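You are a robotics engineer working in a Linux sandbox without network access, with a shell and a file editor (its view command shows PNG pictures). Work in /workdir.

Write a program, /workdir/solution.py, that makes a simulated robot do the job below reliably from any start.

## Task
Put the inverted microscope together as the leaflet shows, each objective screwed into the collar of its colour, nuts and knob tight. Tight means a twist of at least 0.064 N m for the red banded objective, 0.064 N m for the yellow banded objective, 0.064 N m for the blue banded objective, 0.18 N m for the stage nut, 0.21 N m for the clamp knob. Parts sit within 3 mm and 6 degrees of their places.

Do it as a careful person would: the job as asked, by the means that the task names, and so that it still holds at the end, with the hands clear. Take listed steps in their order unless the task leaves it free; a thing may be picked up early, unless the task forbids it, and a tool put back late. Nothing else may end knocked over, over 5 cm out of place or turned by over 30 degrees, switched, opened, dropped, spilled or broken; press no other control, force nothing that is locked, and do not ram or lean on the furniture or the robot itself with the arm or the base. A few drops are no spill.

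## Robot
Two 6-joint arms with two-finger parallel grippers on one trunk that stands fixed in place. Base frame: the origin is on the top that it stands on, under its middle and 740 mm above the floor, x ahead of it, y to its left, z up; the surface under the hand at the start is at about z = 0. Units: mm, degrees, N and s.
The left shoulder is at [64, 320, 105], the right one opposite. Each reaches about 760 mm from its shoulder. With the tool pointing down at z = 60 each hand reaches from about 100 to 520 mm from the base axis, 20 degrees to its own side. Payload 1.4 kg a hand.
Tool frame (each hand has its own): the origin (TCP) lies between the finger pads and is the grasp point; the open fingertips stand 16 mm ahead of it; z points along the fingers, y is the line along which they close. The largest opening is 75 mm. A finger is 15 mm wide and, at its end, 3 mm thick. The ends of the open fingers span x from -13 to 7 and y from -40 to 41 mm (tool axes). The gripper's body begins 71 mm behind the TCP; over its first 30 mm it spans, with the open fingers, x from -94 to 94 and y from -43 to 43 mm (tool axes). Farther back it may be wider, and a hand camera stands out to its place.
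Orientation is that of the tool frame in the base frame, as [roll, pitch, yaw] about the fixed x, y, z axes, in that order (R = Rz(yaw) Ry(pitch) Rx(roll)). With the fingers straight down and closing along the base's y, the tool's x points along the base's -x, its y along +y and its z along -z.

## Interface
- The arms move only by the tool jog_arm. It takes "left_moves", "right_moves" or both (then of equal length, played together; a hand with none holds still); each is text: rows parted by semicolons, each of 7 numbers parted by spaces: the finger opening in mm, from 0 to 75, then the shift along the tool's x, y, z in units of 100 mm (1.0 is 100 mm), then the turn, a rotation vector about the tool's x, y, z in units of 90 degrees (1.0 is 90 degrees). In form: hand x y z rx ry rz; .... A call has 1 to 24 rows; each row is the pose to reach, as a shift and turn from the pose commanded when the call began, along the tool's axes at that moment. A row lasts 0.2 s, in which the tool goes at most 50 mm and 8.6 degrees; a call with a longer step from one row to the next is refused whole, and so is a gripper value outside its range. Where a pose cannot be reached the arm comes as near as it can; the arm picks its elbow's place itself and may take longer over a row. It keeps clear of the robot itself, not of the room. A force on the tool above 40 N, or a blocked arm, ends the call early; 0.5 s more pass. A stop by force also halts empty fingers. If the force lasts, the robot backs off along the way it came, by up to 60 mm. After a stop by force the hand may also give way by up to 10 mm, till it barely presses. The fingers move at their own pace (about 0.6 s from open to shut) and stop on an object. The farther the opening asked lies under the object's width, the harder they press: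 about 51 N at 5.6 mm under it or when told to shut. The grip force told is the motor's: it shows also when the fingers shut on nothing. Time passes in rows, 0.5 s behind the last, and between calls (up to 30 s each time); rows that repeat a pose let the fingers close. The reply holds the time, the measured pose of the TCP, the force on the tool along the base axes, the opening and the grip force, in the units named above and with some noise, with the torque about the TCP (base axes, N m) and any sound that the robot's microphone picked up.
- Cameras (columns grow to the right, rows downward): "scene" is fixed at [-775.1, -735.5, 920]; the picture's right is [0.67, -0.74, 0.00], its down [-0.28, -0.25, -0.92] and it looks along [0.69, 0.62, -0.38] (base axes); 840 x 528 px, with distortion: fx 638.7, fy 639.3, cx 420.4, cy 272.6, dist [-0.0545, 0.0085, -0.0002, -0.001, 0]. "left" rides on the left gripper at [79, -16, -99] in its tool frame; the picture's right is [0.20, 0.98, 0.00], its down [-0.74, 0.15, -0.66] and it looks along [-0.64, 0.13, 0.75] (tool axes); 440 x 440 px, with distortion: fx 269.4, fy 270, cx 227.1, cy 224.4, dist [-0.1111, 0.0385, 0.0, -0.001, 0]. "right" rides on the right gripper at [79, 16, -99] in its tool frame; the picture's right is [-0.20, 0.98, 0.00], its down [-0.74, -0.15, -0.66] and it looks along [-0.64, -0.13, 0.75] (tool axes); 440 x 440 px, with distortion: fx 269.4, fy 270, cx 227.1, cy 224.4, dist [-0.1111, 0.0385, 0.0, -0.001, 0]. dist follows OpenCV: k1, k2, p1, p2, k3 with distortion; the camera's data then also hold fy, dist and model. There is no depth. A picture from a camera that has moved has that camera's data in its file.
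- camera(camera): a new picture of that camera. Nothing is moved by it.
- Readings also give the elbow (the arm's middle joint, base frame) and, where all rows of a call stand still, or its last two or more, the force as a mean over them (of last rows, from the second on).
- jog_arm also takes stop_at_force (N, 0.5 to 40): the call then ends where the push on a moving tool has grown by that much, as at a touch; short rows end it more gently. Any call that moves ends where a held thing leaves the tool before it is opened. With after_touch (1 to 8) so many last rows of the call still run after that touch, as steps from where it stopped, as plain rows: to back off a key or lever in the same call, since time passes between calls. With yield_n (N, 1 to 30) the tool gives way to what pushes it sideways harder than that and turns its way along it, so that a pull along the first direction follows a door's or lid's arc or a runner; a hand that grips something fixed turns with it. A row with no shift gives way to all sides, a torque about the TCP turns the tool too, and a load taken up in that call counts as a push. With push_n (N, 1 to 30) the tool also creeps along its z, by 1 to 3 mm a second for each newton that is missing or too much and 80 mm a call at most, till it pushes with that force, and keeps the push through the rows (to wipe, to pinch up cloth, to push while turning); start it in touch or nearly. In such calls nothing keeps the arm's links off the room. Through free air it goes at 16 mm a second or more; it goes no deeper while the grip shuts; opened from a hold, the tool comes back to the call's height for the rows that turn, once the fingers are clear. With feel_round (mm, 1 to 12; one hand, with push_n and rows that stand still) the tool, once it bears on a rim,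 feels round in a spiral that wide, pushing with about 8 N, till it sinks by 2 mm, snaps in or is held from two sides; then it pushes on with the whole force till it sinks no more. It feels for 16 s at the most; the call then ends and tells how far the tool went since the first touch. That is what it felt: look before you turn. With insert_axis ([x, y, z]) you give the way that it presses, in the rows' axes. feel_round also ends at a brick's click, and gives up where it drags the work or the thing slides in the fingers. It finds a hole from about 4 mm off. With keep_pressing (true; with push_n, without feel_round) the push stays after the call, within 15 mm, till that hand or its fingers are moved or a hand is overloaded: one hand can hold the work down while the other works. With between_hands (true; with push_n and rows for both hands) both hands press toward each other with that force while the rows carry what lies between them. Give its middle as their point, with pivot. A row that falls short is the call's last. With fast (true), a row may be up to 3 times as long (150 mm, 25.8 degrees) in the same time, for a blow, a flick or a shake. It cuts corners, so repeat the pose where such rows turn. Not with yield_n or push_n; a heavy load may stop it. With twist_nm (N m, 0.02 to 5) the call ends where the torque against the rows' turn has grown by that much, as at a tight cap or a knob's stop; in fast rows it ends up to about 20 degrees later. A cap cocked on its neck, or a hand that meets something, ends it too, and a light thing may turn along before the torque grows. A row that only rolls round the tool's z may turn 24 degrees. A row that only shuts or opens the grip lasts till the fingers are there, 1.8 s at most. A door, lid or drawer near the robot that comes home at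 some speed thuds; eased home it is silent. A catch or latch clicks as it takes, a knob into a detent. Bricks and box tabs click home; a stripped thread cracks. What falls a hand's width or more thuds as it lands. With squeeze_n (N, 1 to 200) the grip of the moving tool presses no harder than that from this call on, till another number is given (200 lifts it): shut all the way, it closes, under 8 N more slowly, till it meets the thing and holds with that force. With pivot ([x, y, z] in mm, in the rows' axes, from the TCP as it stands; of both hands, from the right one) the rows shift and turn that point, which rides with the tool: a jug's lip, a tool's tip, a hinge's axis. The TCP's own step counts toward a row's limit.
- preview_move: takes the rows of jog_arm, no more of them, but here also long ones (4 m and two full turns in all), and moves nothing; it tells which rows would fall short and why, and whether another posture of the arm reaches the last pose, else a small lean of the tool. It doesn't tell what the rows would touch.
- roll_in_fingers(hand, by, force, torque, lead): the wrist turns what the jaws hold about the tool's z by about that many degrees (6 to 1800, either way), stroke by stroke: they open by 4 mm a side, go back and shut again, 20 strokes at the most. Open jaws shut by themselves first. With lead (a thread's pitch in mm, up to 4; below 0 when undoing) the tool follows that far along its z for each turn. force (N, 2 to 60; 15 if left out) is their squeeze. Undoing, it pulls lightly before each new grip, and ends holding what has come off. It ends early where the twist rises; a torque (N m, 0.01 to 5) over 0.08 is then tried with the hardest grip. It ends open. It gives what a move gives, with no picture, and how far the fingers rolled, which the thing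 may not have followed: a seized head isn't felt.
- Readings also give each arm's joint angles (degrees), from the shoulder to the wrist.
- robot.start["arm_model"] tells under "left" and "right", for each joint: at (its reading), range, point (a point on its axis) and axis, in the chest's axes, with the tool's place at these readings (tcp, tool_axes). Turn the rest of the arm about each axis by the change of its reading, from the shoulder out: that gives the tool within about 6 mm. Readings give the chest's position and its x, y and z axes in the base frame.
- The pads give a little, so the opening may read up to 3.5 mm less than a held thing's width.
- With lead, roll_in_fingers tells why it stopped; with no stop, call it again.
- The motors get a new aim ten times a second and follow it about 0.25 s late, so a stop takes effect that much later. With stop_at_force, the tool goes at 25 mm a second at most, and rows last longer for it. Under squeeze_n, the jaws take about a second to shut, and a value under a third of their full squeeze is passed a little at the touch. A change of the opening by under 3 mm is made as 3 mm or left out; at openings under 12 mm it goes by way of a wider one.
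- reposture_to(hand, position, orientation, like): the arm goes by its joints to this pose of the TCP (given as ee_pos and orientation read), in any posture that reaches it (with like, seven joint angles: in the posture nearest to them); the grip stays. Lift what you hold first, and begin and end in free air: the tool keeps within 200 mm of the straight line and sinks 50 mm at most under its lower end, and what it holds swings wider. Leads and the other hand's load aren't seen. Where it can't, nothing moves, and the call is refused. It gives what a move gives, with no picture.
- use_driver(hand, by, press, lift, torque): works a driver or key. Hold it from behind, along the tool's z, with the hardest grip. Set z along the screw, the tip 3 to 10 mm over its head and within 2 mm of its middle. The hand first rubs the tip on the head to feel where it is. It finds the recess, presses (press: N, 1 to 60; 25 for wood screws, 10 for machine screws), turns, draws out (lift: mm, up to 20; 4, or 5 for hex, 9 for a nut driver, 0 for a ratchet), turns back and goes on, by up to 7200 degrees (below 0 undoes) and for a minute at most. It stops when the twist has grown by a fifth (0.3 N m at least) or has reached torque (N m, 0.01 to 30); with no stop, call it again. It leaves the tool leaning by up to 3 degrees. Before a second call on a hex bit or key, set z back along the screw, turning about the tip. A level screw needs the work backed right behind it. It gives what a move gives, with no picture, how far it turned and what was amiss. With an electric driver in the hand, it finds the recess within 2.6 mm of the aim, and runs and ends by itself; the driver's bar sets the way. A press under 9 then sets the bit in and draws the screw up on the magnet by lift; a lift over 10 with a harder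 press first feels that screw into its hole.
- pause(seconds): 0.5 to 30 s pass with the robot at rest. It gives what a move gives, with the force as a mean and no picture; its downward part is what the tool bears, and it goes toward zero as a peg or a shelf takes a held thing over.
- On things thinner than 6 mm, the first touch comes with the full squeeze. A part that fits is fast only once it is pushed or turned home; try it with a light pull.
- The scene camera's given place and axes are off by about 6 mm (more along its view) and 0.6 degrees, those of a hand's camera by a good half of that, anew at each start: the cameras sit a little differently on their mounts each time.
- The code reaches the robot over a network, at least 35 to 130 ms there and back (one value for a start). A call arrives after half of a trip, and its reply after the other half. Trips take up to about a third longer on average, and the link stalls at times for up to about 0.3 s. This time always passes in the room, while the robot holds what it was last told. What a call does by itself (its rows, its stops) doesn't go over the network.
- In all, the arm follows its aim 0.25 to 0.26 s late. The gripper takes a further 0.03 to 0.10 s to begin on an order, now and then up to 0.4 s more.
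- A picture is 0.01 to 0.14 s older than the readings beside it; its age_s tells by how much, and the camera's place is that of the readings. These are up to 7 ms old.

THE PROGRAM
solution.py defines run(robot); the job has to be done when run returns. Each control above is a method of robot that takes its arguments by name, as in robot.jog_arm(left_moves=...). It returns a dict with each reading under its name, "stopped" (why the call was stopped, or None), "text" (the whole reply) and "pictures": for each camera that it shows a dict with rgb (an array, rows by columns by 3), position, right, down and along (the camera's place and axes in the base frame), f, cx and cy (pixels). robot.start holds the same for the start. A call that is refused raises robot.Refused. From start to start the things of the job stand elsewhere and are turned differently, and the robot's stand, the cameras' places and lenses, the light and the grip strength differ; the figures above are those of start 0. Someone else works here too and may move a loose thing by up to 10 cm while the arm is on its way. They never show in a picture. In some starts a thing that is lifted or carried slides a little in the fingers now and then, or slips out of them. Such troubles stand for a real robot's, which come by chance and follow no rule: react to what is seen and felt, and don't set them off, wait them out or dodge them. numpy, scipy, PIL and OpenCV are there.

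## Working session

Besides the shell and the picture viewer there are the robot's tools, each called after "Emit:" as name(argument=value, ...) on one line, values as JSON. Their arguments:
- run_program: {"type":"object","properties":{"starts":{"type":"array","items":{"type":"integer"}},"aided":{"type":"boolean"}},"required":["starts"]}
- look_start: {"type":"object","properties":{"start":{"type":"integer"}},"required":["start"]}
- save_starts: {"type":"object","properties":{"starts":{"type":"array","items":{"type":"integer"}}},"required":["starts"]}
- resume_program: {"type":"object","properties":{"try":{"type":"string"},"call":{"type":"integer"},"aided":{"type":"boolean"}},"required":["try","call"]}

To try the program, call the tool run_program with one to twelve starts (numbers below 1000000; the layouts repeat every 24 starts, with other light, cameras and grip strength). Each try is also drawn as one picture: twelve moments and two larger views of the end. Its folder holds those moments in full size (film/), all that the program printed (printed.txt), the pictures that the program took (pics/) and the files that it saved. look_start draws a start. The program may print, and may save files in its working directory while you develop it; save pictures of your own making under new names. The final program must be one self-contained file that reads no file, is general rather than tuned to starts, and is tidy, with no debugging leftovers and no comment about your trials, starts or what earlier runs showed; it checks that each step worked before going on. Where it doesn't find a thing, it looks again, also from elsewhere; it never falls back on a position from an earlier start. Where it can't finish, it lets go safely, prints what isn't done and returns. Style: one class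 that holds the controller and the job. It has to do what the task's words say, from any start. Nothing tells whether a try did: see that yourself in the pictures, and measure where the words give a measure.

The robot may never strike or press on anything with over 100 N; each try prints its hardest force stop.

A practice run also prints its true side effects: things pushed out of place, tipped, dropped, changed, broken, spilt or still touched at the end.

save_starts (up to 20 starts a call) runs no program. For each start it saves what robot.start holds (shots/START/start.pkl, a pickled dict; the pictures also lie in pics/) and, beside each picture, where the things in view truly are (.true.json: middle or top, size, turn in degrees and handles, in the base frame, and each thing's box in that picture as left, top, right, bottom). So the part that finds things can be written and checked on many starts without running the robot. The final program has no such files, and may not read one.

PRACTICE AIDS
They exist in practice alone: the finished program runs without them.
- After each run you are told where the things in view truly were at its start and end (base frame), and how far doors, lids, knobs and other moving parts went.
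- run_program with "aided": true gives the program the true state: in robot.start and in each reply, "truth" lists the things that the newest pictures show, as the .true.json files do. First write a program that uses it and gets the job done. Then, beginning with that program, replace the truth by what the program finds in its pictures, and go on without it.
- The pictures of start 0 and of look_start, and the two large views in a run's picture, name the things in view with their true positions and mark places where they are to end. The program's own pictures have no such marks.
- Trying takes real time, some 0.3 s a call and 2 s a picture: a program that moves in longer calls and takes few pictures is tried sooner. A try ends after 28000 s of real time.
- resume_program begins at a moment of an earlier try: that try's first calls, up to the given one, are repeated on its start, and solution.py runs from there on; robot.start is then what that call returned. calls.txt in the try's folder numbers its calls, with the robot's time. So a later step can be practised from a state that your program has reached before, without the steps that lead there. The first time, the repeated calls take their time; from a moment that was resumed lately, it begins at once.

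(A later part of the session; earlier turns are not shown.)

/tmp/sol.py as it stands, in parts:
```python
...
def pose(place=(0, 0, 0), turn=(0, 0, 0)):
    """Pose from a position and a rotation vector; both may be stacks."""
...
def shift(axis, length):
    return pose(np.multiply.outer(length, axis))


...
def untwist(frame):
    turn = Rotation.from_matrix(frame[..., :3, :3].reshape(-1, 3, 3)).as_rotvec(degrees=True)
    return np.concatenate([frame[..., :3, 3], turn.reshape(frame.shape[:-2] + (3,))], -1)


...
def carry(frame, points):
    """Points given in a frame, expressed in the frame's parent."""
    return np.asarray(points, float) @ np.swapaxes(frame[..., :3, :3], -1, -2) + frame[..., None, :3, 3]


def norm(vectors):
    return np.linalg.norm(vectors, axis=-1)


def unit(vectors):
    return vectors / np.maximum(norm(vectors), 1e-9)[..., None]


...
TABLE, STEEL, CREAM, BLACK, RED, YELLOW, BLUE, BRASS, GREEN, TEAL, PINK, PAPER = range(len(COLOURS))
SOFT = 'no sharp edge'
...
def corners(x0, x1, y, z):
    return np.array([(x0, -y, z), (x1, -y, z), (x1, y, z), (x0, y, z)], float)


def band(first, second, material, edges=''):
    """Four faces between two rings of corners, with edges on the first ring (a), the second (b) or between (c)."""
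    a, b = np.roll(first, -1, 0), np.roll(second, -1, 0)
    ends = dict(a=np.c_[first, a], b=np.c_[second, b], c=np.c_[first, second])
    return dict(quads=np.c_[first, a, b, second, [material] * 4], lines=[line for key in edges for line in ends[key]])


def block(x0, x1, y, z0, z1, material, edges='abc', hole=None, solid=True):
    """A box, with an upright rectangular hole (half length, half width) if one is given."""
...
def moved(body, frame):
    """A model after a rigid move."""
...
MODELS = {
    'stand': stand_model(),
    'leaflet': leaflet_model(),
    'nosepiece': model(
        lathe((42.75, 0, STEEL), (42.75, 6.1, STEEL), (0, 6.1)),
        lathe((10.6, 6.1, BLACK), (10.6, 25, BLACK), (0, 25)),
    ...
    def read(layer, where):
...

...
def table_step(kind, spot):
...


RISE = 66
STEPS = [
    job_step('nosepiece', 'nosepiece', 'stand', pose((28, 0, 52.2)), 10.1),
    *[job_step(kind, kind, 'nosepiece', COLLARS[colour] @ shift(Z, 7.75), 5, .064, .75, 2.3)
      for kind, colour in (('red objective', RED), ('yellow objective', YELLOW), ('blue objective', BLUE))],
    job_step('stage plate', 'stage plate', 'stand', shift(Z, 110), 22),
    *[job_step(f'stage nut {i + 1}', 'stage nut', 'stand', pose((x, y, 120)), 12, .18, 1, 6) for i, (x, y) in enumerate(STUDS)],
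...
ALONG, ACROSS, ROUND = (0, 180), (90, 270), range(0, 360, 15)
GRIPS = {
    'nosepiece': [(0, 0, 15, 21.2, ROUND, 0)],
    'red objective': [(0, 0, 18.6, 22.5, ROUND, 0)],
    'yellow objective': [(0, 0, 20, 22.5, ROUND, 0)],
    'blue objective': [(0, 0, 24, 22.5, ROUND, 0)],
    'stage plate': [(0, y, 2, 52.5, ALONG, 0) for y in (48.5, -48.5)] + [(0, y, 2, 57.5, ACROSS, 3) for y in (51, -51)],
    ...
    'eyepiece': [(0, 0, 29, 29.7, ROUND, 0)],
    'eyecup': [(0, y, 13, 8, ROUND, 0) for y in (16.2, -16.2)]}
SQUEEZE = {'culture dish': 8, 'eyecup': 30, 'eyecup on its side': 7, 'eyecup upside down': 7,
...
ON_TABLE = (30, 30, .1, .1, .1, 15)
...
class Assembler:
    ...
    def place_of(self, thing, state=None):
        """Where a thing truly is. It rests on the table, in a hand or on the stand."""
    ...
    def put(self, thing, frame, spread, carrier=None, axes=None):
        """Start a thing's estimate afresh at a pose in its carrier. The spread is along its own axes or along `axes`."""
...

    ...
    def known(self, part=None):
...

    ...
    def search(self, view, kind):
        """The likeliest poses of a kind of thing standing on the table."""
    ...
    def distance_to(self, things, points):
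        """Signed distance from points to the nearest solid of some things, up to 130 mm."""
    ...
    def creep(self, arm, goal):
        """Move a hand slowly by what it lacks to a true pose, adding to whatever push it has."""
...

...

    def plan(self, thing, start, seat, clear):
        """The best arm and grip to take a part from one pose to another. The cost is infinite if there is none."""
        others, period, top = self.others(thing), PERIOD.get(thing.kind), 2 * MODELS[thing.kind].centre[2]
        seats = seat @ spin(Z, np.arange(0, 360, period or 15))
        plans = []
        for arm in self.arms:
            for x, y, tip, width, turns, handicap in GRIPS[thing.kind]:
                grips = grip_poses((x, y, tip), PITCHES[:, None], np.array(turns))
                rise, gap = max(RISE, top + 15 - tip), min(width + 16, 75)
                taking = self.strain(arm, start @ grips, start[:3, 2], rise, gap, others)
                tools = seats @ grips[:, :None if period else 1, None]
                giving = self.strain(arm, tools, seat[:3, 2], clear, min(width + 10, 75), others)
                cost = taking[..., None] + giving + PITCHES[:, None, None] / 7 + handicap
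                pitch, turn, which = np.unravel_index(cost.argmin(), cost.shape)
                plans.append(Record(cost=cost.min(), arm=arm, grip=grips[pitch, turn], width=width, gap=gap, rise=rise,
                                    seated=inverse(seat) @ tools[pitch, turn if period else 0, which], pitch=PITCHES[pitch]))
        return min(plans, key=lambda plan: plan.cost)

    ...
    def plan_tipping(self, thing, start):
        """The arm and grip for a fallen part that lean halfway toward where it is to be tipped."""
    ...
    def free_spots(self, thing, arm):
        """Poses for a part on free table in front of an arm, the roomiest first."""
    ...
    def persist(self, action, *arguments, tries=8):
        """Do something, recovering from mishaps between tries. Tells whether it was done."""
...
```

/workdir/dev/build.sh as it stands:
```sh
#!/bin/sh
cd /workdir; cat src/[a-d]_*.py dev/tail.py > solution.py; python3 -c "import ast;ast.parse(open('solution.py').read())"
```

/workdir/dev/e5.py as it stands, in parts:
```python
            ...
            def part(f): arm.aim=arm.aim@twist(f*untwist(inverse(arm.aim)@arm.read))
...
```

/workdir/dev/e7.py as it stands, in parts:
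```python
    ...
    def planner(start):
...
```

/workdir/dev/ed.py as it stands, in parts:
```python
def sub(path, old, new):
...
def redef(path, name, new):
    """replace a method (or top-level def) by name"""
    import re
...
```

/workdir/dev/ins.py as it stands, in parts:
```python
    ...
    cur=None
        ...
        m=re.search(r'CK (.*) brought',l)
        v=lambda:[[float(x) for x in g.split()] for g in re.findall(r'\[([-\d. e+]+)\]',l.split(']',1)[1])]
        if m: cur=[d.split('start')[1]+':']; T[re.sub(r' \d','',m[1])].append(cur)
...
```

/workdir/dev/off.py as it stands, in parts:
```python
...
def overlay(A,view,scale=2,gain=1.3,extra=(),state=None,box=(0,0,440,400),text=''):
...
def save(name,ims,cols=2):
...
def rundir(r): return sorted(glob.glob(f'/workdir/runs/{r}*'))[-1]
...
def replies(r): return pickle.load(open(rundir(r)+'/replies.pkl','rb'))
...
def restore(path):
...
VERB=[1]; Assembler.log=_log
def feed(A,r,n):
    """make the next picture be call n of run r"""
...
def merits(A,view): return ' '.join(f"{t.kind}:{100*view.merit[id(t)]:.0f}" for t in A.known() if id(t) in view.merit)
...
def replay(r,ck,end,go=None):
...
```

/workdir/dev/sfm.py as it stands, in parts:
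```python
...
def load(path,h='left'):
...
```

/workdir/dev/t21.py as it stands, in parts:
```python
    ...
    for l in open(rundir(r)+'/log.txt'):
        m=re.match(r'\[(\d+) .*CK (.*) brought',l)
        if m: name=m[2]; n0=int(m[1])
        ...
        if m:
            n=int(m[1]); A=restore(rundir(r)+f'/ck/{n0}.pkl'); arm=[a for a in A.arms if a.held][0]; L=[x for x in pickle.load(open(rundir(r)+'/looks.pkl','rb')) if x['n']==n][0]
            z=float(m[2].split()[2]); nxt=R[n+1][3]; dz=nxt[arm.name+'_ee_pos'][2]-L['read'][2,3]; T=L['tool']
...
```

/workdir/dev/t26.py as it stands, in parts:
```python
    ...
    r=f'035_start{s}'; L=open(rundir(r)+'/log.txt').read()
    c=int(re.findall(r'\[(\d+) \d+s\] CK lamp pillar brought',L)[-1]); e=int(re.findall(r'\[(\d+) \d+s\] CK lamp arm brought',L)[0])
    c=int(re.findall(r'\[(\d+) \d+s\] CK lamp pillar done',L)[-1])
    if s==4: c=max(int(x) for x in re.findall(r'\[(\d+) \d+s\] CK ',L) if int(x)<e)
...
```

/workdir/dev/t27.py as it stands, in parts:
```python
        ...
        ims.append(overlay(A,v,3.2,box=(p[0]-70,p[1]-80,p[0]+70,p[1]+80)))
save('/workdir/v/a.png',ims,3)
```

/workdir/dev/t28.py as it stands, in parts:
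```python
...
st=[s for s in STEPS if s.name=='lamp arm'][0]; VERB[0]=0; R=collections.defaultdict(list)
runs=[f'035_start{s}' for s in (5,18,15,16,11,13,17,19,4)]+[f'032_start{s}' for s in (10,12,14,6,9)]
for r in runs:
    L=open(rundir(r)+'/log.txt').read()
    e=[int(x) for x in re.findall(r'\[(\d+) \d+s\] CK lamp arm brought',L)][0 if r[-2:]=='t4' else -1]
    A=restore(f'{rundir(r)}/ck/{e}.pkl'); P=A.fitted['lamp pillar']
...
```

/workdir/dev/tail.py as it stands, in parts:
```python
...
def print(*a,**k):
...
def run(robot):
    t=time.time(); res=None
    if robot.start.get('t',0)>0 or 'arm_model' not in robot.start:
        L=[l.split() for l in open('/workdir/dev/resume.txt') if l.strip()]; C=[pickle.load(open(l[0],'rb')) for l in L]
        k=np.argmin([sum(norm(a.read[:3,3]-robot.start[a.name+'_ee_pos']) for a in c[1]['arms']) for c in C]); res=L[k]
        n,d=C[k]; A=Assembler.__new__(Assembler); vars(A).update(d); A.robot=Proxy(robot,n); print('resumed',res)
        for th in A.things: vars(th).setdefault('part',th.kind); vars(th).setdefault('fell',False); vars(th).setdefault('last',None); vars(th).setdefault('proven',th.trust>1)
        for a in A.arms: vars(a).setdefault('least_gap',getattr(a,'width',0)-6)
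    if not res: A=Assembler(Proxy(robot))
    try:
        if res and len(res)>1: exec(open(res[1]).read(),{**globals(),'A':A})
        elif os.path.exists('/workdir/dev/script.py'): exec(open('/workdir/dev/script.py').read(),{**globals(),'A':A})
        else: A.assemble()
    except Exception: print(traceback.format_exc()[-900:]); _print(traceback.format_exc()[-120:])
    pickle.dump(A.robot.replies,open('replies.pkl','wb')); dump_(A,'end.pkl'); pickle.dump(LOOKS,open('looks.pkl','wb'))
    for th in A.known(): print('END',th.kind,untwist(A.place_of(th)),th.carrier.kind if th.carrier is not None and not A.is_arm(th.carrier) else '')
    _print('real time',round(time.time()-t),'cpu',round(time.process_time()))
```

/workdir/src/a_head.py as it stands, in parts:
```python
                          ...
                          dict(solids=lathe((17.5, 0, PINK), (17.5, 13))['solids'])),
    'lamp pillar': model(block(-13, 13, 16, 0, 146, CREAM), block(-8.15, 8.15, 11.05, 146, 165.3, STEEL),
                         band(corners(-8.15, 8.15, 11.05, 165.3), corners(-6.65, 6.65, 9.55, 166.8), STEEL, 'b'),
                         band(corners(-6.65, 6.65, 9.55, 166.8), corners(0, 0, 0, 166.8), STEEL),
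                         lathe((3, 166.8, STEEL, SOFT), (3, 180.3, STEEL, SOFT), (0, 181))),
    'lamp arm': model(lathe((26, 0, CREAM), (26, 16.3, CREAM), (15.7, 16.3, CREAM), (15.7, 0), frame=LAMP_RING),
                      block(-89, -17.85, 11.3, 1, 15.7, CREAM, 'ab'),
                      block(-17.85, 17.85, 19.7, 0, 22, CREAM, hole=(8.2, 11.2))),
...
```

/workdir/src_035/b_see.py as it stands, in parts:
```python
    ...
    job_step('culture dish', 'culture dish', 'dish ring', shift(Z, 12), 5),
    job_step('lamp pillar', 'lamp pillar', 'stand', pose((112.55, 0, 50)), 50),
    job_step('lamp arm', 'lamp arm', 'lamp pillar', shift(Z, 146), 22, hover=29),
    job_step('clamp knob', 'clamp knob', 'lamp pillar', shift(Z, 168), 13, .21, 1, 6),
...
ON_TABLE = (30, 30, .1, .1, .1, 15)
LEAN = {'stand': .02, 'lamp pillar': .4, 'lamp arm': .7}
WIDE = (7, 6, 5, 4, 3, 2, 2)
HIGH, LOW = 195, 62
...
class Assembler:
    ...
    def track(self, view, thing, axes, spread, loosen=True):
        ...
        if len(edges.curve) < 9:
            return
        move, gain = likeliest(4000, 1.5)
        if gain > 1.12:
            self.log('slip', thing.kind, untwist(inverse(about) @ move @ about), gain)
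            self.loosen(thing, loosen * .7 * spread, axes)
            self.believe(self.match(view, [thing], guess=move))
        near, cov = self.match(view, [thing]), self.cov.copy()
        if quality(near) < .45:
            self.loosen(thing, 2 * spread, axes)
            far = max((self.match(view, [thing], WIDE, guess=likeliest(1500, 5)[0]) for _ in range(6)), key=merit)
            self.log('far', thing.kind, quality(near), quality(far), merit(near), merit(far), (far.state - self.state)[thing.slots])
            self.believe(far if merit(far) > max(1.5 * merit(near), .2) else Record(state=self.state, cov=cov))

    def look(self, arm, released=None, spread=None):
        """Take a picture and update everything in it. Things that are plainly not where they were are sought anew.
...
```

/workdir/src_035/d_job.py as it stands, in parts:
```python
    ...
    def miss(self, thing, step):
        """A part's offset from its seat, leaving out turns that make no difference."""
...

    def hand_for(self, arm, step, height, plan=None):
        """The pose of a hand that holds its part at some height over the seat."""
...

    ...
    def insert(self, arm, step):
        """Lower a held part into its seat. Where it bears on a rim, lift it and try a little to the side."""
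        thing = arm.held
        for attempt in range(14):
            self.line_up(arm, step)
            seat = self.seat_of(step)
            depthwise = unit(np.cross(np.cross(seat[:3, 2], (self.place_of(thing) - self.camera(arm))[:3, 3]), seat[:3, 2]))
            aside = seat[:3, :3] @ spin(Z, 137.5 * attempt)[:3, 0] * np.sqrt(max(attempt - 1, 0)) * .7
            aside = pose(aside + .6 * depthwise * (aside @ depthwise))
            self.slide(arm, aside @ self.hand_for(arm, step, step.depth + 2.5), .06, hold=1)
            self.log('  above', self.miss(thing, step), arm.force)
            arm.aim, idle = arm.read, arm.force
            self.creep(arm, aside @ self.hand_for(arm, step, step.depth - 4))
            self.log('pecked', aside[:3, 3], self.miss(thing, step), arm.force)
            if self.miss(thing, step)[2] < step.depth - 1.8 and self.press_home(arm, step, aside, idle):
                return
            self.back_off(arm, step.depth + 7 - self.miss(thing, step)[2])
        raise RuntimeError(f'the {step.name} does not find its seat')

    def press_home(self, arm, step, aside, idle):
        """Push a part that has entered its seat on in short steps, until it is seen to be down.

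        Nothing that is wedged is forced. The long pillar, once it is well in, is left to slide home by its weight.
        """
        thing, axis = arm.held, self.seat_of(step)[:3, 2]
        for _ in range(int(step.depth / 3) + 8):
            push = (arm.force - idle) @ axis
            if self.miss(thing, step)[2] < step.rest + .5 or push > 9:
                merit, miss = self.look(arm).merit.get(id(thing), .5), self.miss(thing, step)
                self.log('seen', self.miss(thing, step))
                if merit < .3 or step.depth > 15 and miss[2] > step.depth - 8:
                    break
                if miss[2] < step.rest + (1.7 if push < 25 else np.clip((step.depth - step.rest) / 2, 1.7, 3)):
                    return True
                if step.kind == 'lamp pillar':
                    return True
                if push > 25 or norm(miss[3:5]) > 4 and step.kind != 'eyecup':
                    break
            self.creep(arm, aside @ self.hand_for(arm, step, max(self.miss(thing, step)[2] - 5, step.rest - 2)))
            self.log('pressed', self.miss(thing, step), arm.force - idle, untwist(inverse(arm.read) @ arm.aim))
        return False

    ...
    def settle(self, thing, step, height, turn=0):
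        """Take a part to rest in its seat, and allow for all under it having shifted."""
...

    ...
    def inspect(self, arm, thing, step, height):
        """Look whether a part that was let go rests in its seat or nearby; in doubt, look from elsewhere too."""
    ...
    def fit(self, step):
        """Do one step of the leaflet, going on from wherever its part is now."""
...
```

```bash
cd /workdir/dev; cat > t29.py <<'EOF'
from off import *
import re,collections
T=collections.defaultdict(list)
for d in sorted(glob.glob('/workdir/runs/03[25]_start*')):
    K={l['n']:l for l in pickle.load(open(d+'/looks.pkl','rb'))}; cur=None; first=False
    for l in open(d+'/log.txt'):
        m=re.search(r'\[(\d+) .*CK (.*) brought',l)
        v=lambda:[np.array([float(x) for x in g.split()]) for g in re.findall(r'\[([-\d. e+]+)\]',l.split(']',1)[1])]
        if m:
            st=[s for s in STEPS if s.name==m[2]]; cur=None
            if st:
                st=st[0]; k=K[int(m[1])]; host=[t[1] for t in k['things'] if t[0]==re.sub(r' \d','',st.host)]
                if st.kind=='eyecup': host=[min(host,key=lambda h:norm(h[:3,3]-k['tool'][:3,3]))]
                S=host[0]@st.seat; z=S[:3,:3].T@k['tool'][:3,2]; cur=dict(s=norm(z[:2]),u=unit(z[:2]),S=S,pecks=[],f=[]); T[st.kind].append(cur)
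        elif cur is None: pass
        elif ' pecked ' in l: cur['pecks'].append(v()[1]); cur['f']=[]
        elif ' pressed ' in l:
            x=v(); cur['f'].append(((cur['S'][:3,:3].T@x[1])[:2]@cur['u'],x[0][:2]@cur['u'],(cur['S'][:3,:3].T@x[1])[2]))
        elif ' plan ' in l: cur=None
for k,C in T.items():
    C=[c for c in C if c['pecks']]
    ok=[c['pecks'][0][:2]@c['u'] for c in C if len(c['pecks'])==1]; bad=[c['pecks'][0][:2]@c['u'] for c in C if len(c['pecks'])>1]
    F=np.array([c['f'][-1] for c in C if c['f']]).reshape(-1,3)
    print(f"{k:17s} sin {np.mean([c['s'] for c in C]):.2f} ok {len(ok)} u {np.mean(ok):.2f}+-{np.std(ok):.2f} bad",np.round(bad,1),'last press F_u,u,Fz',F.mean(0) if len(F) else '',F.std(0) if len(F) else '')
EOF
python3 t29.py
```

```text
Traceback (most recent call last):
  File "/workdir/dev/t29.py", line 14, in <module>
    S=host[0]@st.seat; z=S[:3,:3].T@k['tool'][:3,2]; cur=dict(s=norm(z[:2]),u=unit(z[:2]),S=S,pecks=[],f=[]); T[st.kind].append(cur)
      ~~~~^^^
IndexError: list index out of range
```

```bash
cd /workdir/dev; sed -i "s/                if st.kind=='eyecup': host/                if not host: continue\n                if st.kind=='eyecup': host/" t29.py; python3 t29.py
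```

```text
nosepiece         sin 0.08 ok 20 u 0.15+-0.65 bad [] last press F_u,u,Fz [0.49 0.01 3.53] [1.87 0.39 2.89]
red objective     sin 0.12 ok 17 u -0.34+-0.64 bad [0.6 0.4 0.3] last press F_u,u,Fz [ 0.64 -0.53 13.67] [1.34 0.51 2.47]
yellow objective  sin 0.21 ok 18 u 0.02+-0.53 bad [-0.1] last press F_u,u,Fz [-0.61 -0.3  15.  ] [0.96 0.22 1.16]
blue objective    sin 0.21 ok 13 u -0.17+-0.25 bad [-1.1  0.1  0.7 -0.2 -0.7 -0.4] last press F_u,u,Fz [-2.36 -0.57 15.66] [0.88 0.41 1.51]
stage plate       sin 0.24 ok 17 u 0.08+-0.46 bad [ 0.2 -0.2] last press F_u,u,Fz [0.06 0.13 3.3 ] [1.86 0.43 2.15]
stage nut         sin 0.34 ok 35 u 0.24+-0.71 bad [-0.3  0.3 -1.7] last press F_u,u,Fz [-0.5   0.42  6.04] [3.26 0.77 3.09]
dish ring         sin 0.32 ok 16 u -0.10+-0.23 bad [-0.1] last press F_u,u,Fz [-1.22 -0.14  8.75] [1.65 0.36 2.46]
culture dish      sin 0.53 ok 17 u -0.03+-0.38 bad [] last press F_u,u,Fz [-1.69  0.8   4.53] [1.35 0.56 2.23]
lamp pillar       sin 0.70 ok 10 u 0.60+-0.74 bad [ 0.5  0.  -0.9 -0.2 -1.   0.2  0.1] last press F_u,u,Fz [-4.46  1.44 10.07] [3.28 1.19 2.43]
lamp arm          sin 0.75 ok 8 u 0.05+-0.46 bad [ 1.5 -0.  -0.6  0.9  0.3  0.1 -0.3  0.6  0.9  0.1  1. ] last press F_u,u,Fz [-3.51  0.08  7.66] [6.19 1.84 5.76]
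clamp knob        sin 0.62 ok 11 u -0.04+-0.38 bad [1.2 1.1 1.  1. ] last press F_u,u,Fz [-1.82 -0.51  4.54] [2.12 0.67 2.86]
condenser         sin 0.67 ok 15 u 0.47+-0.46 bad [] last press F_u,u,Fz [-11.43   1.94  19.91] [3.35 0.68 5.42]
light filter      sin 0.65 ok 14 u 0.76+-0.44 bad [1.2] last press F_u,u,Fz [-2.37  1.51  5.27] [1.33 0.4  2.74]
lamp housing      sin 0.69 ok 15 u -0.16+-0.39 bad [] last press F_u,u,Fz [-2.6   0.56  4.03] [1.3  0.36 2.83]
eyepiece          sin 0.65 ok 29 u 0.34+-0.40 bad [] last press F_u,u,Fz [-2.74  1.02  6.75] [2.1  0.59 3.93]
eyecup            sin 0.69 ok 23 u 0.03+-0.49 bad [0.  0.1 0.1 0.8 0. ] last press F_u,u,Fz [-3.09  0.72  5.41] [2.55 0.95 3.33]
```

```bash
cd /workdir/dev; cat > p4.py <<'EOF'
from ed import *
sub('a',"block(-8.15, 8.15, 11.05, 146, 165.3, STEEL)","block(-8.05, 8.05, 11, 146, 165.4, STEEL)")
sub('a',"band(corners(-8.15, 8.15, 11.05, 165.3), corners(-6.65, 6.65, 9.55, 166.8), STEEL, 'b')","band(corners(-8.05, 8.05, 11, 165.4), corners(-6.6, 6.6, 9.5, 166.9), STEEL, 'b')")
sub('a',"band(corners(-6.65, 6.65, 9.55, 166.8), corners(0, 0, 0, 166.8), STEEL)","band(corners(-6.6, 6.6, 9.5, 166.9), corners(0, 0, 0, 166.9), STEEL)")
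sub('a',"(3, 166.8, STEEL, SOFT)","(3, 166.9, STEEL, SOFT)")
sub('a',"block(-89, -17.85, 11.3, 1, 15.7, CREAM, 'ab')","block(-89, -17.85, 11.3, .6, 15.9, CREAM, 'ab')")
sub('b',"pose((112.55, 0, 50)), 50)","pose((112.5, 0, 49.3)), 50.5)")
sub('b',"shift(Z, 146), 22, hover=29)","shift(Z, 146), 21, hover=30)")
sub('b',"'lamp pillar': .4,","'lamp pillar': .12,")
sub('b',"WIDE = (","# A leaning hand gives way outward at a touch, so parts with little lead-in are aimed this much short of their seat.\nUNDERSHOOT = {'lamp arm': 1, 'clamp knob': .6, 'light filter': .6}\nWIDE = (")
sub('d',"aside = pose(aside + .6 * depthwise * (aside @ depthwise))","aside = pose(aside + depthwise * (.6 * aside @ depthwise - UNDERSHOOT.get(thing.kind, 0)))")
sub('d','''        Nothing that is wedged is forced.''','''        The hand gives way to side forces, and nothing that is wedged is forced.
       ''')
sub('d','''            push = (arm.force - idle) @ axis
''','''            push = (arm.force - idle) @ axis
            side = arm.force - idle - push * axis
            give = pose(unit(side) * np.clip(.3 * (norm(side) - 2), 0, 2.5))
''')
sub('d',"self.creep(arm, aside @ self.hand_for(arm, step, max(","self.creep(arm, give @ aside @ self.hand_for(arm, step, max(")
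EOF
python3 p4.py; grep -n -A6 "def press_home" ../src/d_job.py; cat > t30.py <<'EOF'
from off import *
import re,sys
st=[s for s in STEPS if s.name=='lamp arm'][0]; ims=[]; VERB[0]=0
for s in (4,5):
    r=f'035_start{s}'; L=open(rundir(r)+'/log.txt').read()
    c=int(re.findall(r'\[(\d+) \d+s\] CK lamp pillar brought',L)[-1]); e=int(re.findall(r'\[(\d+) \d+s\] CK lamp arm brought',L)[0]); d=int(re.findall(r'\[(\d+) \d+s\] CK lamp pillar done',L)[-1])
    def go(A):
        arm=[a for a in A.arms if a.held][0]; P=arm.held; step=STEPS[9]
        for n in [x[0] for x in replies(r) if x[1]=='camera' and c<x[0]<d]: A.look(arm)
        A.settle(P,step,0,A.miss(P,step)[5]); arm.held=None; A.inspect(arm,P,step,0); print(A.miss(P,step)); A.fitted[step.name]=P; A.fit(st)
    A=replay(r,c,e+2,go); v=A.views[-1][1]; arm=v.arm; print(merits(A,v),A.miss(A.fitted['lamp pillar'],STEPS[9]))
A=restore('/workdir/runs/035_start4/ck/578.pkl'); r='035_start4'; VERB[0]=1
for n in [x[0] for x in replies(r) if x[1]=='camera' and 578<x[0]<650]:
    arm=feed(A,r,n); v=A.look(arm); print(n,A.miss(arm.held,st))
    if n in (610,619,645): ims.append(overlay(A,v,2,box=(120,70,370,260)))
save('/workdir/v/a.png',ims,3)
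EOF
sed -i 's/if quality(near) < .45:/if quality(near) < .6:/' ../src/b_see.py; python3 t30.py
```

```text
174:    def press_home(self, arm, step, aside, idle):
175-        """Push a part that has entered its seat on in short steps, until it is seen to be down.
176-
177-        The hand gives way to side forces, and nothing that is wedged is forced.
178-        The long pillar, once it is well in, is left to slide home by its weight.
179-        """
180-        thing, axis = arm.held, self.seat_of(step)[:3, 2]
[ 0.28  0.15  0.49 -0.04  0.15 -0.13]
stage plate:80 dish ring:81 lamp pillar:62 lamp arm:77 [ 0.02  0.05  0.12 -0.02 -0.02 -0.35]
[ 0.37  0.14  0.08 -0.13  0.09 -0.03]
stage plate:86 dish ring:76 lamp pillar:79 lamp arm:79 [ 0.19  0.13 -0.22 -0.13 -0.05 -0.13]
look left 275/390 s14 plate79 ring81 pillar52 arm76
580 [-1.29  1.   28.69 -0.05  0.31  1.15]
look left 256/362 s29 plate72 ring63 pillar54 arm72
585 [-0.48  1.39 15.7   0.11 -0.48 -0.34]
look left 276/377 s22 plate55 ring78 pillar63 arm78
588 [ 2.69  2.31 28.59 -0.68 -0.48 -0.42]
slip lamp arm [-0.73 -0.02 -0.65  0.01  2.77  0.01] 1.28
look left 261/349 s23 plate71 ring69 pillar54 arm83
593 [-0.65  1.86 15.42 -2.96 -0.53 -0.52]
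look left 276/334 s35 plate83 ring80 pillar69 arm84
596 [ 2.59  1.68 28.48 -0.43 -0.29 -0.05]
slip lamp arm [-0.61  0.04 -0.98 -0.01  0.28  0.  ] 1.2
look left 214/299 s33 plate60 ring76 pillar51 arm79
602 [-0.76  1.12 15.16 -3.74 -0.72 -0.22]
look left 225/283 s30 plate78 pillar70 arm72
605 [ 1.41  0.77 27.39 -1.97 -0.17 -0.31]
slip lamp arm [-0.08  0.07 -0.79  0.07  1.47 -0.04] 1.14
look left 226/304 s23 plate67 pillar57 arm66
610 [-0.29  2.63 17.07 -3.07 -0.21 -0.81]
look left 231/311 s16 plate77 pillar63 arm64
613 [ 3.11  2.3  29.46 -0.54 -0.12 -0.33]
far lamp arm 0.51 0.59 0.22 0.28 [-0.23 -0.24 -1.14  0.91  0.36  0.27]
look left 149/252 s52 plate61 pillar64 arm46
619 [-0.8   2.1  16.19 -0.49 -0.55 -0.39]
look left 205/293 s15 plate70 pillar64 arm59
622 [ 1.69 -1.68 30.77 -2.86 -0.32 -0.65]
look left 163/222 s8 plate12 pillar62 arm62
630 [ 1.95 -0.41 18.18 -2.37 -1.02 -0.41]
look left 204/287 s7 plate80 pillar61 arm56
633 [-2.08 -0.39 32.03 -3.19  0.13 -0.67]
look left 147/216 s19 plate14 pillar54 arm61
642 [ 0.97  3.67 16.25 -2.52 -0.65 -0.39]
look left 193/291 s17 plate70 pillar60 arm56
645 [-0.71  0.78 27.74 -3.53  0.81 -0.67]
```

View /workdir/v/a.png

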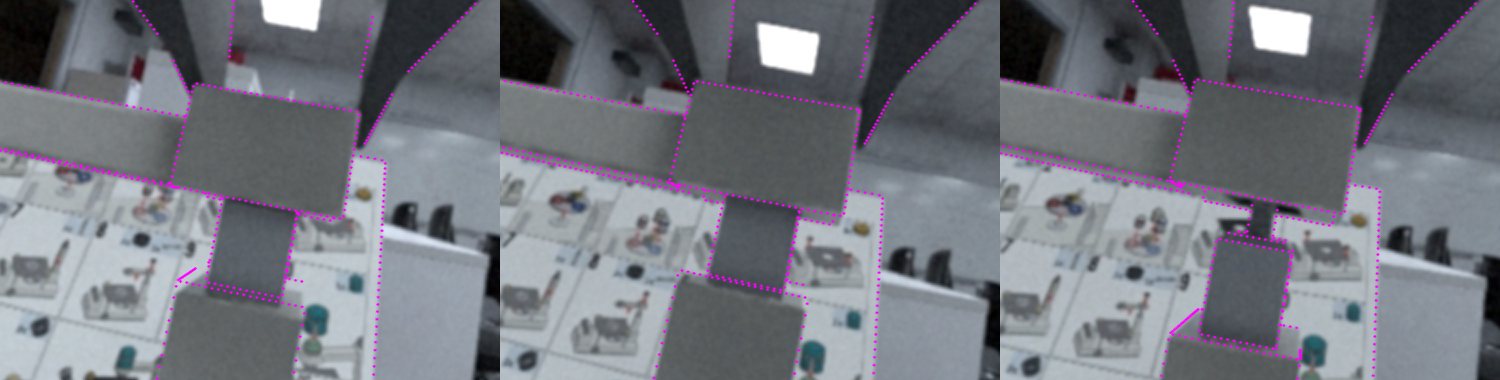

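```bash
cd /workdir; grep -B7 -A8 "missed the eyecup\." runs/035_start13/log.txt runs/035_start15/log.txt -h | grep -vE "travel|Trouble" | cut -c1-150; grep -h -A8 "plan eyecup" runs/03[25]_start*/log.txt | grep gripped | cut -d' ' -f3- | cut -c1-80
```

```text
[812 1706s] CK eyepiece 2 done
[812 1706s] plan eyecup left cost 26.84 pitch 35 width 8 [ 51.   6. 125.  14.  -0.   4.]
[815 1710s] look left 109/113 s2 eyecup81 eyecup83
[817 1714s] look left 95/103 s1 eyecup74
[820 1719s] gripped 3.0 8 [ 1.41 -0.29 -0.25 -0.05  0.27  0.12] 28.8
[821 1721s] CK TROUBLE the fingers missed the eyecup
[824 1725s] plan eyecup left cost 26.83 pitch 35 width 8 [ 50.   6. 125.  15.  -0.   3.]
[826 1727s] look left 105/109 s2 eyecup80 eyecup79
[828 1731s] look left 92/100 s0 eyecup74
[831 1736s] gripped 3.3 8 [ 0.55 -0.04 -0.67  0.01  0.26  0.09] 28.5
[833 1738s] look left 100/108 s1 eyecup85 eyecup79
[833 1738s] in hand [ 0.79 -0.06 -0.54 -0.2   0.72  0.14] 3.3 [-0.1  0.2 -1. ]
--
[851 1767s] CK eyecup 1 done
[851 1767s] plan eyecup left cost 28.08 pitch 40 width 8 [ 31.  24. 104.  13.  -8.  12.]
[854 1772s] look left 86/91 s1 eyecup85
[856 1776s] look left 99/103 s1 eyecup84
[857 1778s] gripped 3.0 8 [1.44 0.11 0.07 0.09 0.03 0.33] 28.6
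[858 1779s] CK TROUBLE the fingers missed the eyecup
[861 1784s] plan eyecup left cost 28.09 pitch 40 width 8 [ 31.  24. 104.  13.  -8.  12.]
[863 1786s] look left 86/91 s3 eyecup84
[865 1790s] look left 97/104 s1 eyecup83
[867 1794s] gripped 3.7 8 [ 0.12  0.33 -1.56  0.17  0.29  0.01] 28.5
[869 1796s] look left 88/95 s1 eyecup85
[869 1796s] in hand [ 0.39  0.08 -1.3  -0.17  0.77  0.16] 3.7 [ 0.1  0.2 -3. ]
--
[856 1744s] CK eyecup 1 done
[856 1744s] plan eyecup left cost 27.08 pitch 40 width 8 [64. 27. 99. 16.  2.  1.]
[858 1749s] look left 82/85 s1 eyecup87
[860 1753s] look left 94/102 s2 eyecup83
[863 1758s] gripped 3.0 8 [ 2.78  0.06 -0.53  0.01  0.82 -0.24] 29.6
[864 1759s] CK TROUBLE the fingers missed the eyecup
[867 1763s] plan eyecup left cost 27.12 pitch 40 width 8 [64. 27. 99. 16.  2.  1.]
[869 1765s] look left 82/86 s6 eyecup86
[871 1769s] look left 92/97 s2 eyecup84
[874 1774s] gripped 4.1 8 [ 0.97 -0.11 -1.6   0.11  0.07  0.14] 30.1
[876 1776s] look left 79/88 s6 eyecup83
[876 1776s] in hand [-0.35  0.27 -1.48 -0.92  0.3   0.74] 4.1 [ 0.4  0.2 -1.5]
gripped 4.6 8 [ 0.95 -1.05 -0.25  0.63  0.18  0.39] 29.3
gripped 4.5 8 [ 1.94 -1.56 -0.68  0.27  0.49  0.2 ] 28.8
gripped 4.3 8 [ 0.28  0.11 -0.16 -0.18  0.04 -0.08] 32.3
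gripped 4.3 8 [ 3.35  0.35  1.15 -0.09  0.46 -0.23] 32.3
gripped 4.3 8 [ 1.15 -0.69 -0.4   0.4   0.44 -0.02] 30.3
gripped 4.3 8 [ 2.07  0.13 -0.49 -0.43  0.32 -0.3 ] 30.0
gripped 4.0 8 [ 0.62 -0.03  0.39 -0.11 -0.03 -0.15] 30.3
gripped 4.4 8 [ 0.51 -0.41 -0.27 -0.05  0.21 -0.1 ] 32.3
gripped 4.8 8 [ 0.39 -1.2  -1.56  0.16  0.3  -0.06] 29.7
gripped 4.2 8 [ 1.12 -1.13 -0.65  0.31  0.4   0.22] 29.1
gripped 4.4 8 [ 0.64  0.31 -1.39  0.24  0.35 -0.1 ] 29.3
gripped 5.1 8 [-0.41  0.11 -1.57  0.26  0.09  0.22] 31.9
gripped 4.4 8 [ 0.5   0.01 -1.61  0.01  0.13 -0.1 ] 30.7
gripped 3.0 8 [ 1.41 -0.29 -0.25 -0.05  0.27  0.12] 28.8
gripped 3.3 8 [ 0.55 -0.04 -0.67  0.01  0.26  0.09] 28.5
gripped 3.0 8 [1.44 0.11 0.07 0.09 0.03 0.33] 28.6
gripped 3.7 8 [ 0.12  0.33 -1.56  0.17  0.29  0.01] 28.5
gripped 3.2 8 [ 1.28 -0.18 -0.26  0.34  0.39  0.29] 30.3
gripped 3.0 8 [ 2.78  0.06 -0.53  0.01  0.82 -0.24] 29.6
gripped 4.1 8 [ 0.97 -0.11 -1.6   0.11  0.07  0.14] 30.1
gripped 3.7 8 [ 2.73 -1.02 -0.58  0.21  0.59  0.03] 28.8
gripped 4.0 8 [ 0.47 -1.54 -0.41  0.41  0.11 -0.01] 29.1
gripped 4.4 8 [ 0.13 -1.68 -0.6   0.1   0.14  0.  ] 29.5
gripped 4.6 8 [ 1.15 -0.01 -0.51  0.12  0.08  0.41] 28.7
gripped 4.5 8 [ 0.88 -0.75 -0.52  0.    0.24 -0.02] 28.4
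gripped 4.9 8 [ 0.14 -1.11 -1.12  0.03 -0.11 -0.13] 28.5
gripped 4.5 8 [ 0.43 -1.29 -1.45  0.53  0.25 -0.09] 29.0
gripped 4.2 8 [ 1.36  0.53 -0.43  0.22  0.48 -0.04] 28.9
gripped 5.3 8 [ 0.43  0.28 -0.94  0.2  -0.07 -0.2 ] 31.2
gripped 3.1 8 [ 3.14 -1.8  -0.49  0.37  0.49 -0.22] 31.5
gripped 4.0 8 [ 1.18  0.32 -0.66  0.08  0.19  0.49] 27.6
gripped 4.0 8 [ 2.04 -0.65 -1.11  0.26  0.4  -0.16] 27.3
```

```bash
cd /workdir/dev; cat > p5.py <<'EOF'
from ed import *
sub('b',"(0, y, 13, 8, ROUND, 0)","(0, y, 13, 7, ROUND, 0)")
sub('d','''    def plan(self, thing, start, seat, clear):
        """The best arm and grip to take a part from one pose to another. The cost is infinite if there is none."""
        others, period, top = self.others(thing),''','''    def plan(self, thing, start, seat, clear=RISE, without=None):
        """The best arm and grip to take a part from one pose to another. The cost is infinite if there is none."""
        others, period, top = self.others(thing, without),''')
redef('d','others','''
    def others(self, *things):
        return [other for other in self.known() if not any(other is thing for thing in things)]
''')
redef('d','relay','''
    def move_aside(self, thing, planner, limit=np.inf):
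        """Move a part to the free spot from which a planner finds it easiest to go on, if that costs less than a limit."""
        here, spots = self.place_of(thing), self.free_spots(thing, self.arms[0])[:180:3]
        onward = np.array([planner(spot).cost for spot in spots])
        plans = {i: self.plan(thing, here, spots[i]) for i in np.argsort(onward)[:16] if onward[i] < limit - 10}
        best = min(plans, key=lambda i: plans[i].cost + 2 * onward[i], default=None)
        if best is None or plans[best].cost >= limit:
            return False
        self.log('relay', thing.kind, untwist(spots[best]), limit, onward[best])
        self.take(thing, plans[best])
        self.place(thing, table_step(thing.kind, spots[best]), plans[best])
        self.log('CK', thing.kind, 'relayed')
        return True

    def make_room(self, thing):
        """Move aside the loose neighbour that is most in the way of a part's grips. Tells whether there was one."""
        def apart(other):
            return self.distance_to([other], carry(here, [MODELS[thing.kind].centre]))[0]

        here = self.place_of(thing)
        loose = [other for other in self.others(thing) if other.carrier is None and other.kind in GRIPS and apart(other) < 120]
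        loose.sort(key=lambda other: (np.isinf(self.plan(thing, here, here, without=other).cost), apart(other)))
        return any(self.move_aside(other, lambda start: self.plan(other, start, start)) for other in loose)

    def relay(self, thing, planner):
        """The plan that a planner makes for a part. If that is awkward, the part or its neighbours are first moved."""
        for _ in range(4):
            plan = planner(self.place_of(thing))
            if plan.cost > 60 and self.move_aside(thing, planner, plan.cost):
                plan = planner(self.place_of(thing))
            if np.isfinite(plan.cost):
                return plan
            here = self.place_of(thing)
            if np.isinf(self.plan(thing, here, here).cost) and not self.make_room(thing):
                break
        raise RuntimeError(f'there is no grip for the {thing.kind}')
''')
EOF
python3 p5.py; cat > t31.py <<'EOF'
from off import *
A=restore('/workdir/runs/035_start3/ck/139.pkl'); T=A.known('yellow objective')[0]
def take(t,p): print('take',t.kind,p.arm.name,p.cost,p.pitch)
def place(t,st,p): A.put(t,st.seat,ON_TABLE)
A.take,A.place=take,place
t=time.time(); p=A.relay(T,lambda s:A.plan_tipping(T,s)); print(p.cost,p.pitch,time.time()-t)
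EOF
python3 t31.py; grep -n "" ../runs/035_start3/calls.txt | sed -n '137,141p' | cut -c1-120; for s in 4 16 15; do grep -E "CK lamp pillar (brought|done)|CK culture dish done" ../runs/035_start$s/log.txt; done; cat go.py
```

```text
relay eyepiece [141.93 512.01   0.     0.     0.   126.88] inf 13.16
take eyepiece left 15.96460595231105 14
CK eyepiece relayed
9.369029971392935 45 17.369401931762695
137:137 326.7 s jog_arm
138:138 329.7 s jog_arm
139:139 329.8 s camera
140:140 333.3 s pause
141:141 334.5 s jog_arm
[523 1103s] CK culture dish done
[539 1145s] CK lamp pillar brought
[562 1182s] CK lamp pillar done
[460 1007s] CK culture dish done
[471 1037s] CK lamp pillar brought
[491 1072s] CK lamp pillar brought
[511 1104s] CK lamp pillar done
[482 1079s] CK culture dish done
[494 1103s] CK lamp pillar brought
[509 1126s] CK lamp pillar done
for st in STEPS:
    if st.name not in A.fitted and not A.persist(A.fit,st,tries=1): break
```

```bash
cd /workdir/dev; cat > go3.py <<'EOF'
for st in STEPS[:4]:
    if st.name not in A.fitted and not A.persist(A.fit,st,tries=4): break
EOF
cat > go4.py <<'EOF'
for st in STEPS:
    if st.name not in A.fitted and not A.persist(A.fit,st,tries=2): break
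EOF
cat > resume.txt <<'EOF'
/workdir/runs/035_start3/ck/139.pkl /workdir/dev/go3.py
/workdir/runs/035_start4/ck/523.pkl /workdir/dev/go4.py
/workdir/runs/035_start16/ck/460.pkl /workdir/dev/go4.py
/workdir/runs/035_start15/ck/482.pkl /workdir/dev/go4.py
EOF
sed -i "s/vars(a).setdefault('least_gap',getattr(a,'width',0)-6)/vars(a).setdefault('least_gap',getattr(a,'width',0)-6)/" tail.py; ./build.sh
```

```text
(no output)
```

Emit:
resume_program(try="035_start3", call=139)

```text
start 3: the program ran to its end; ended at 655 s after 140 calls; force stops 0; side effects: none; picture: runs/036_start3/film.png
truly, at the start (base frame, mm): microscope stand middle [297.0, 296.0, 66.0], turned -102.0 degrees; nosepiece middle [207.0, 545.0, 13.0], turned -90.0 degrees; stage plate middle [220.0, 2.0, 5.0], turned -105.0 degrees; culture dish middle [368.0, -53.0, 7.0], turned -124.0 degrees; lamp pillar middle [372.0, -163.0, 91.0], turned -103.0 degrees; lamp arm middle [483.0, -75.0, 11.0], turned -86.0 degrees; condenser middle [433.0, 518.0, 24.0], turned -104.0 degrees; light filter middle [158.0, -154.0, 7.0], turned -95.0 degrees; lamp housing middle [540.0, 592.0, 25.0], turned -94.0 degrees; eyepiece middle [267.0, 644.0, 27.0], turned -66.0 degrees; eyecup middle [425.0, 614.0, 10.0], turned -72.0 degrees; eyepiece middle [533.0, 665.0, 27.0], turned -79.0 degrees; eyecup middle [359.0, 709.0, 10.0], turned -79.0 degrees; red banded objective middle [153.0, 624.0, 17.0], turned -130.0 degrees; yellow banded objective middle [254.0, 699.0, 20.0], turned -95.0 degrees; blue banded objective middle [93.0, 653.0, 23.0], turned -51.0 degrees
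truly, at the end (base frame, mm): microscope stand middle [297.0, 296.0, 66.0], turned -102.0 degrees; nosepiece middle [289.0, 261.0, 65.0], turned -104.0 degrees; stage plate middle [220.0, 2.0, 5.0], turned -105.0 degrees; culture dish middle [368.0, -53.0, 7.0], turned -124.0 degrees; lamp pillar middle [372.0, -163.0, 91.0], turned -103.0 degrees; lamp arm middle [483.0, -75.0, 11.0], turned -86.0 degrees; condenser middle [433.0, 518.0, 24.0], turned -104.0 degrees; light filter middle [158.0, -154.0, 7.0], turned -95.0 degrees; lamp housing middle [540.0, 592.0, 25.0], turned -94.0 degrees; eyepiece middle [148.0, 511.0, 27.0], turned -55.0 degrees; eyecup middle [425.0, 614.0, 10.0], turned -72.0 degrees; eyepiece middle [533.0, 665.0, 27.0], turned -79.0 degrees; red banded objective middle [296.0, 288.0, 77.0], turned -160.0 degrees; yellow banded objective middle [309.0, 241.0, 80.0], turned 179.0 degrees; blue banded objective middle [262.0, 253.0, 83.0], turned -155.0 degrees; stage nut middle [375.0, 66.0, 7.0], turned -79.0 degrees
real time 432 cpu 45
```

Emit:
resume_program(try="035_start4", call=523)

```text
start 4: the program ran to its end; ended at 1793 s after 374 calls; force stops 0; side effects: none; picture: runs/037_start4/film.png
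truly, at the start (base frame, mm): microscope stand middle [240.0, 286.0, 66.0], turned -91.0 degrees; nosepiece middle [261.0, 547.0, 13.0], turned -90.0 degrees; stage plate middle [274.0, 3.0, 5.0], turned -96.0 degrees; dish ring middle [407.0, 516.0, 9.0], turned -98.0 degrees; culture dish middle [255.0, -149.0, 7.0], turned -75.0 degrees; lamp pillar middle [349.0, -171.0, 91.0], turned -102.0 degrees; lamp arm middle [528.0, -51.0, 11.0], turned -117.0 degrees; condenser middle [376.0, 440.0, 24.0], turned -85.0 degrees; light filter middle [112.0, -85.0, 7.0], turned -91.0 degrees; lamp housing middle [498.0, 554.0, 25.0], turned -80.0 degrees; eyepiece middle [309.0, 628.0, 27.0], turned -93.0 degrees; eyecup middle [388.0, 628.0, 10.0], turned -92.0 degrees; eyepiece middle [568.0, 615.0, 27.0], turned -100.0 degrees; eyecup middle [476.0, 649.0, 10.0], turned -61.0 degrees; red banded objective middle [263.0, 629.0, 17.0], turned -82.0 degrees; yellow banded objective middle [161.0, 550.0, 20.0], turned -102.0 degrees
truly, at the end (base frame, mm): microscope stand middle [240.0, 286.0, 66.0], turned -91.0 degrees; nosepiece middle [239.0, 249.0, 65.0], turned -93.0 degrees; stage plate middle [240.0, 278.0, 115.0], turned -91.0 degrees; dish ring middle [241.0, 278.0, 122.0], turned -115.0 degrees; culture dish middle [241.0, 279.0, 132.0], turned -6.0 degrees; lamp pillar middle [237.0, 165.0, 141.0], turned -91.0 degrees; lamp arm middle [239.0, 226.0, 206.0], turned -92.0 degrees; eyepiece middle [212.0, 419.0, 126.0], turned -90.0 degrees; eyecup middle [276.0, 430.0, 150.0], turned -78.0 degrees; eyepiece middle [276.0, 418.0, 126.0], turned -92.0 degrees; eyecup middle [212.0, 431.0, 150.0], turned -35.0 degrees; stage nut middle [304.0, 343.0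, 127.0], turned -65.0 degrees; stage nut middle [176.0, 211.0, 127.0], turned 176.0 degrees; clamp knob middle [237.0, 166.0, 225.0], turned 126.0 degrees; tube cap middle [272.0, -679.0, 227.0], turned -22.0 degrees; tube cap middle [311.0, -675.0, 227.0], turned 25.0 degrees
real time 1563 cpu 96
```

```bash
cd /workdir; python3 dev/ins.py 037; grep -E "TROUBLE| far |forget" runs/03[67]*/log.txt | cut -c1-160; awk '/CK lamp pillar brought/,/CK lamp arm done/' runs/037_start4/log.txt | grep -vE "travel|above" | cut -d' ' -f3- | cut -c1-130
```

```text
lamp pillar | 4:k43P19=0.3/.87
lamp arm | 4:k18P17k18P-0=-0.1/.66
clamp knob | 4:k9P6=5.6/.83=-0.4/.66
condenser | 4:k32P2P2P2P2=0.2/.67
light filter | 4:k3P-1=0.6/.51
lamp housing | 4:k12k5P0=0.1/.64
eyepiece | 4:k19P0=0.9/.6 4:k18P0=0.1/.64
eyecup | 4:k5P1=-0.7/.86 4:k8k6P-0=-0.8/.88
runs/037_start4/log.txt:[589 1230s] far lamp arm 0.41 0.65 0.21 0.44 [ 0.32  0.01 -0.12  0.27 -1.5   0.5 ]
runs/037_start4/log.txt:[769 1575s] far light filter 0.57 0.61 0.26 0.26 [ 0.33 -0.1   0.77 -0.14 -0.05  0.  ]
runs/037_start4/log.txt:[820 1663s] far eyepiece 0.56 0.61 0.32 0.35 [ 0.33  0.16 -0.02  0.01 -0.15 -0.01]
runs/037_start4/log.txt:[824 1669s] far eyepiece 0.53 0.54 0.36 0.36 [-0.07  0.04 -0.06 -0.13 -0.15 -0.01]
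runs/037_start4/log.txt:[844 1705s] far eyepiece 0.51 0.63 0.28 0.42 [ 0.17  0.18 -0.14 -1.3   2.   -0.01]
CK lamp pillar brought
look right 489/551 s12 nosepiece60 plate89 nut62 nut66 ring53 pillar75 condenser84 housing78 eyepiece60 eyecup79
lined [ 1.35 -2.45 52.72 -0.16 -0.72 -0.12]
pecked [0. 0. 0.] [ 1.52 -0.34 42.63 -0.28 -0.27 -0.27] [ 1.6  4.3 -0.3]
pressed [ 0.55 -2.06 38.02 -0.27 -0.37  0.13] [4.1 8.4 7.2] [-4.16 -2.03 -0.74  0.34 -0.62 -0.48]
pressed [ 1.37 -0.49 33.87 -0.4  -0.57  0.07] [0.5 3.9 4.4] [-5.11 -2.67  1.33  0.7  -1.17 -0.7 ]
pressed [ 0.29 -2.04 26.74 -0.21 -0.25  0.26] [1.  3.3 5.2] [-6.8  -4.54  0.13  1.05 -1.4  -0.66]
pressed [ 0.84 -0.79 22.11 -0.22 -0.14  0.16] [1.3 4.6 8.3] [-7.3  -5.09  1.13  1.33 -1.52 -0.69]
pressed [ 0.86 -1.05 18.64 -0.21 -0.13  0.16] [ 0.9  2.3 10.8] [-7.27 -5.99  3.21  1.6  -1.65 -0.72]
look right 522/583 s3 stand85 nosepiece63 blue70 plate89 nut61 ring52 pillar69 housing77 eyepiece65 eyecup81
seen [ 0.53 -0.22 19.45 -0.21  0.12  0.01]
look right 101/109 s4 pillar87
inspected [ 0.35  0.06  0.3  -0.01  0.14 -0.45] 0.87
CK lamp pillar done
plan lamp arm left cost 29.09 pitch 50 width 35.7 [-45.  43.  78.  11.  13. -15.]
look left 141/158 s2 arm81
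look left 123/145 s2 arm72
gripped 35.0 35.7 [ 0.42 -0.26  1.08 -0.18  0.36 -0.37] 52.6
look left 133/144 s4 arm82
in hand [ 0.1   0.06 -0.29 -0.41  0.61 -0.55] 35.0 [ 0.5  0.3 -3.2]
look left 258/336 s19 plate90 ring82 pillar74 arm72
CK lamp arm brought
look left 275/399 s5 plate43 ring73 pillar68 arm74
lined [ 0.13  0.58 27.04 -0.14  0.16  0.47]
pecked [-1.   -0.09 -0.  ] [ 0.36 -0.4  17.97  0.12  0.05  0.07] [-1.5  0.8  3.1]
pressed [ 0.61  0.7  15.77  1.13 -0.35  0.03] [-3.2  2.   7.6] [ 3.81  0.79  0.83 -0.15  1.26  0.26]
pressed [-0.34  1.46 15.58  1.05 -0.68  0.34] [-6.9  1.2 12. ] [ 8.93  0.65  1.74 -0.36  2.33  0.98]
look left 268/385 s34 plate76 ring63 pillar57 arm72
seen [ 0.08  1.81 16.96  1.36 -1.08  0.05]
look left 284/392 s9 plate47 ring74 pillar71 arm75
lined [ 1.21  2.06 27.17  0.23  0.28 -0.06]
pecked [-1.   -0.07 -0.  ] [-0.37 -0.28 18.13  0.3  -0.06  0.13] [ 0.3 -0.2  1.5]
pressed [ 0.31  1.41 15.88  1.02 -0.68  0.46] [-5.6  2.   5.4] [ 4.41 -0.32  0.3  -0.05  1.34  0.91]
pressed [-0.65 -0.9   9.31 -0.02  0.18  0.34] [-1.3  0.9 -0.4] [ 4.01 -0.53 -1.68  0.33  1.34  1.  ]
pressed [-0.21 -1.46  4.01  0.09 -0.07  0.13] [ 0.5 -0.8  1.3] [ 3.54 -0.84 -1.61  0.39  1.44  1.12]
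pressed [-0.3  -0.95 -0.08  0.18  0.19  0.14] [-1.6 -0.2  2.4] [ 4.3  -1.08 -1.13  0.63  1.63  1.06]
look left 301/385 s6 plate79 ring63 pillar78 arm64
seen [-0.4  -0.12 -0.32  0.11  0.14  0.16]
far lamp arm 0.41 0.65 0.21 0.44 [ 0.32  0.01 -0.12  0.27 -1.5   0.5 ]
look left 120/185 s0 arm66
inspected [ 0.36 -0.01 -0.1   0.28 -1.55  0.57] 0.66
CK lamp arm done
```

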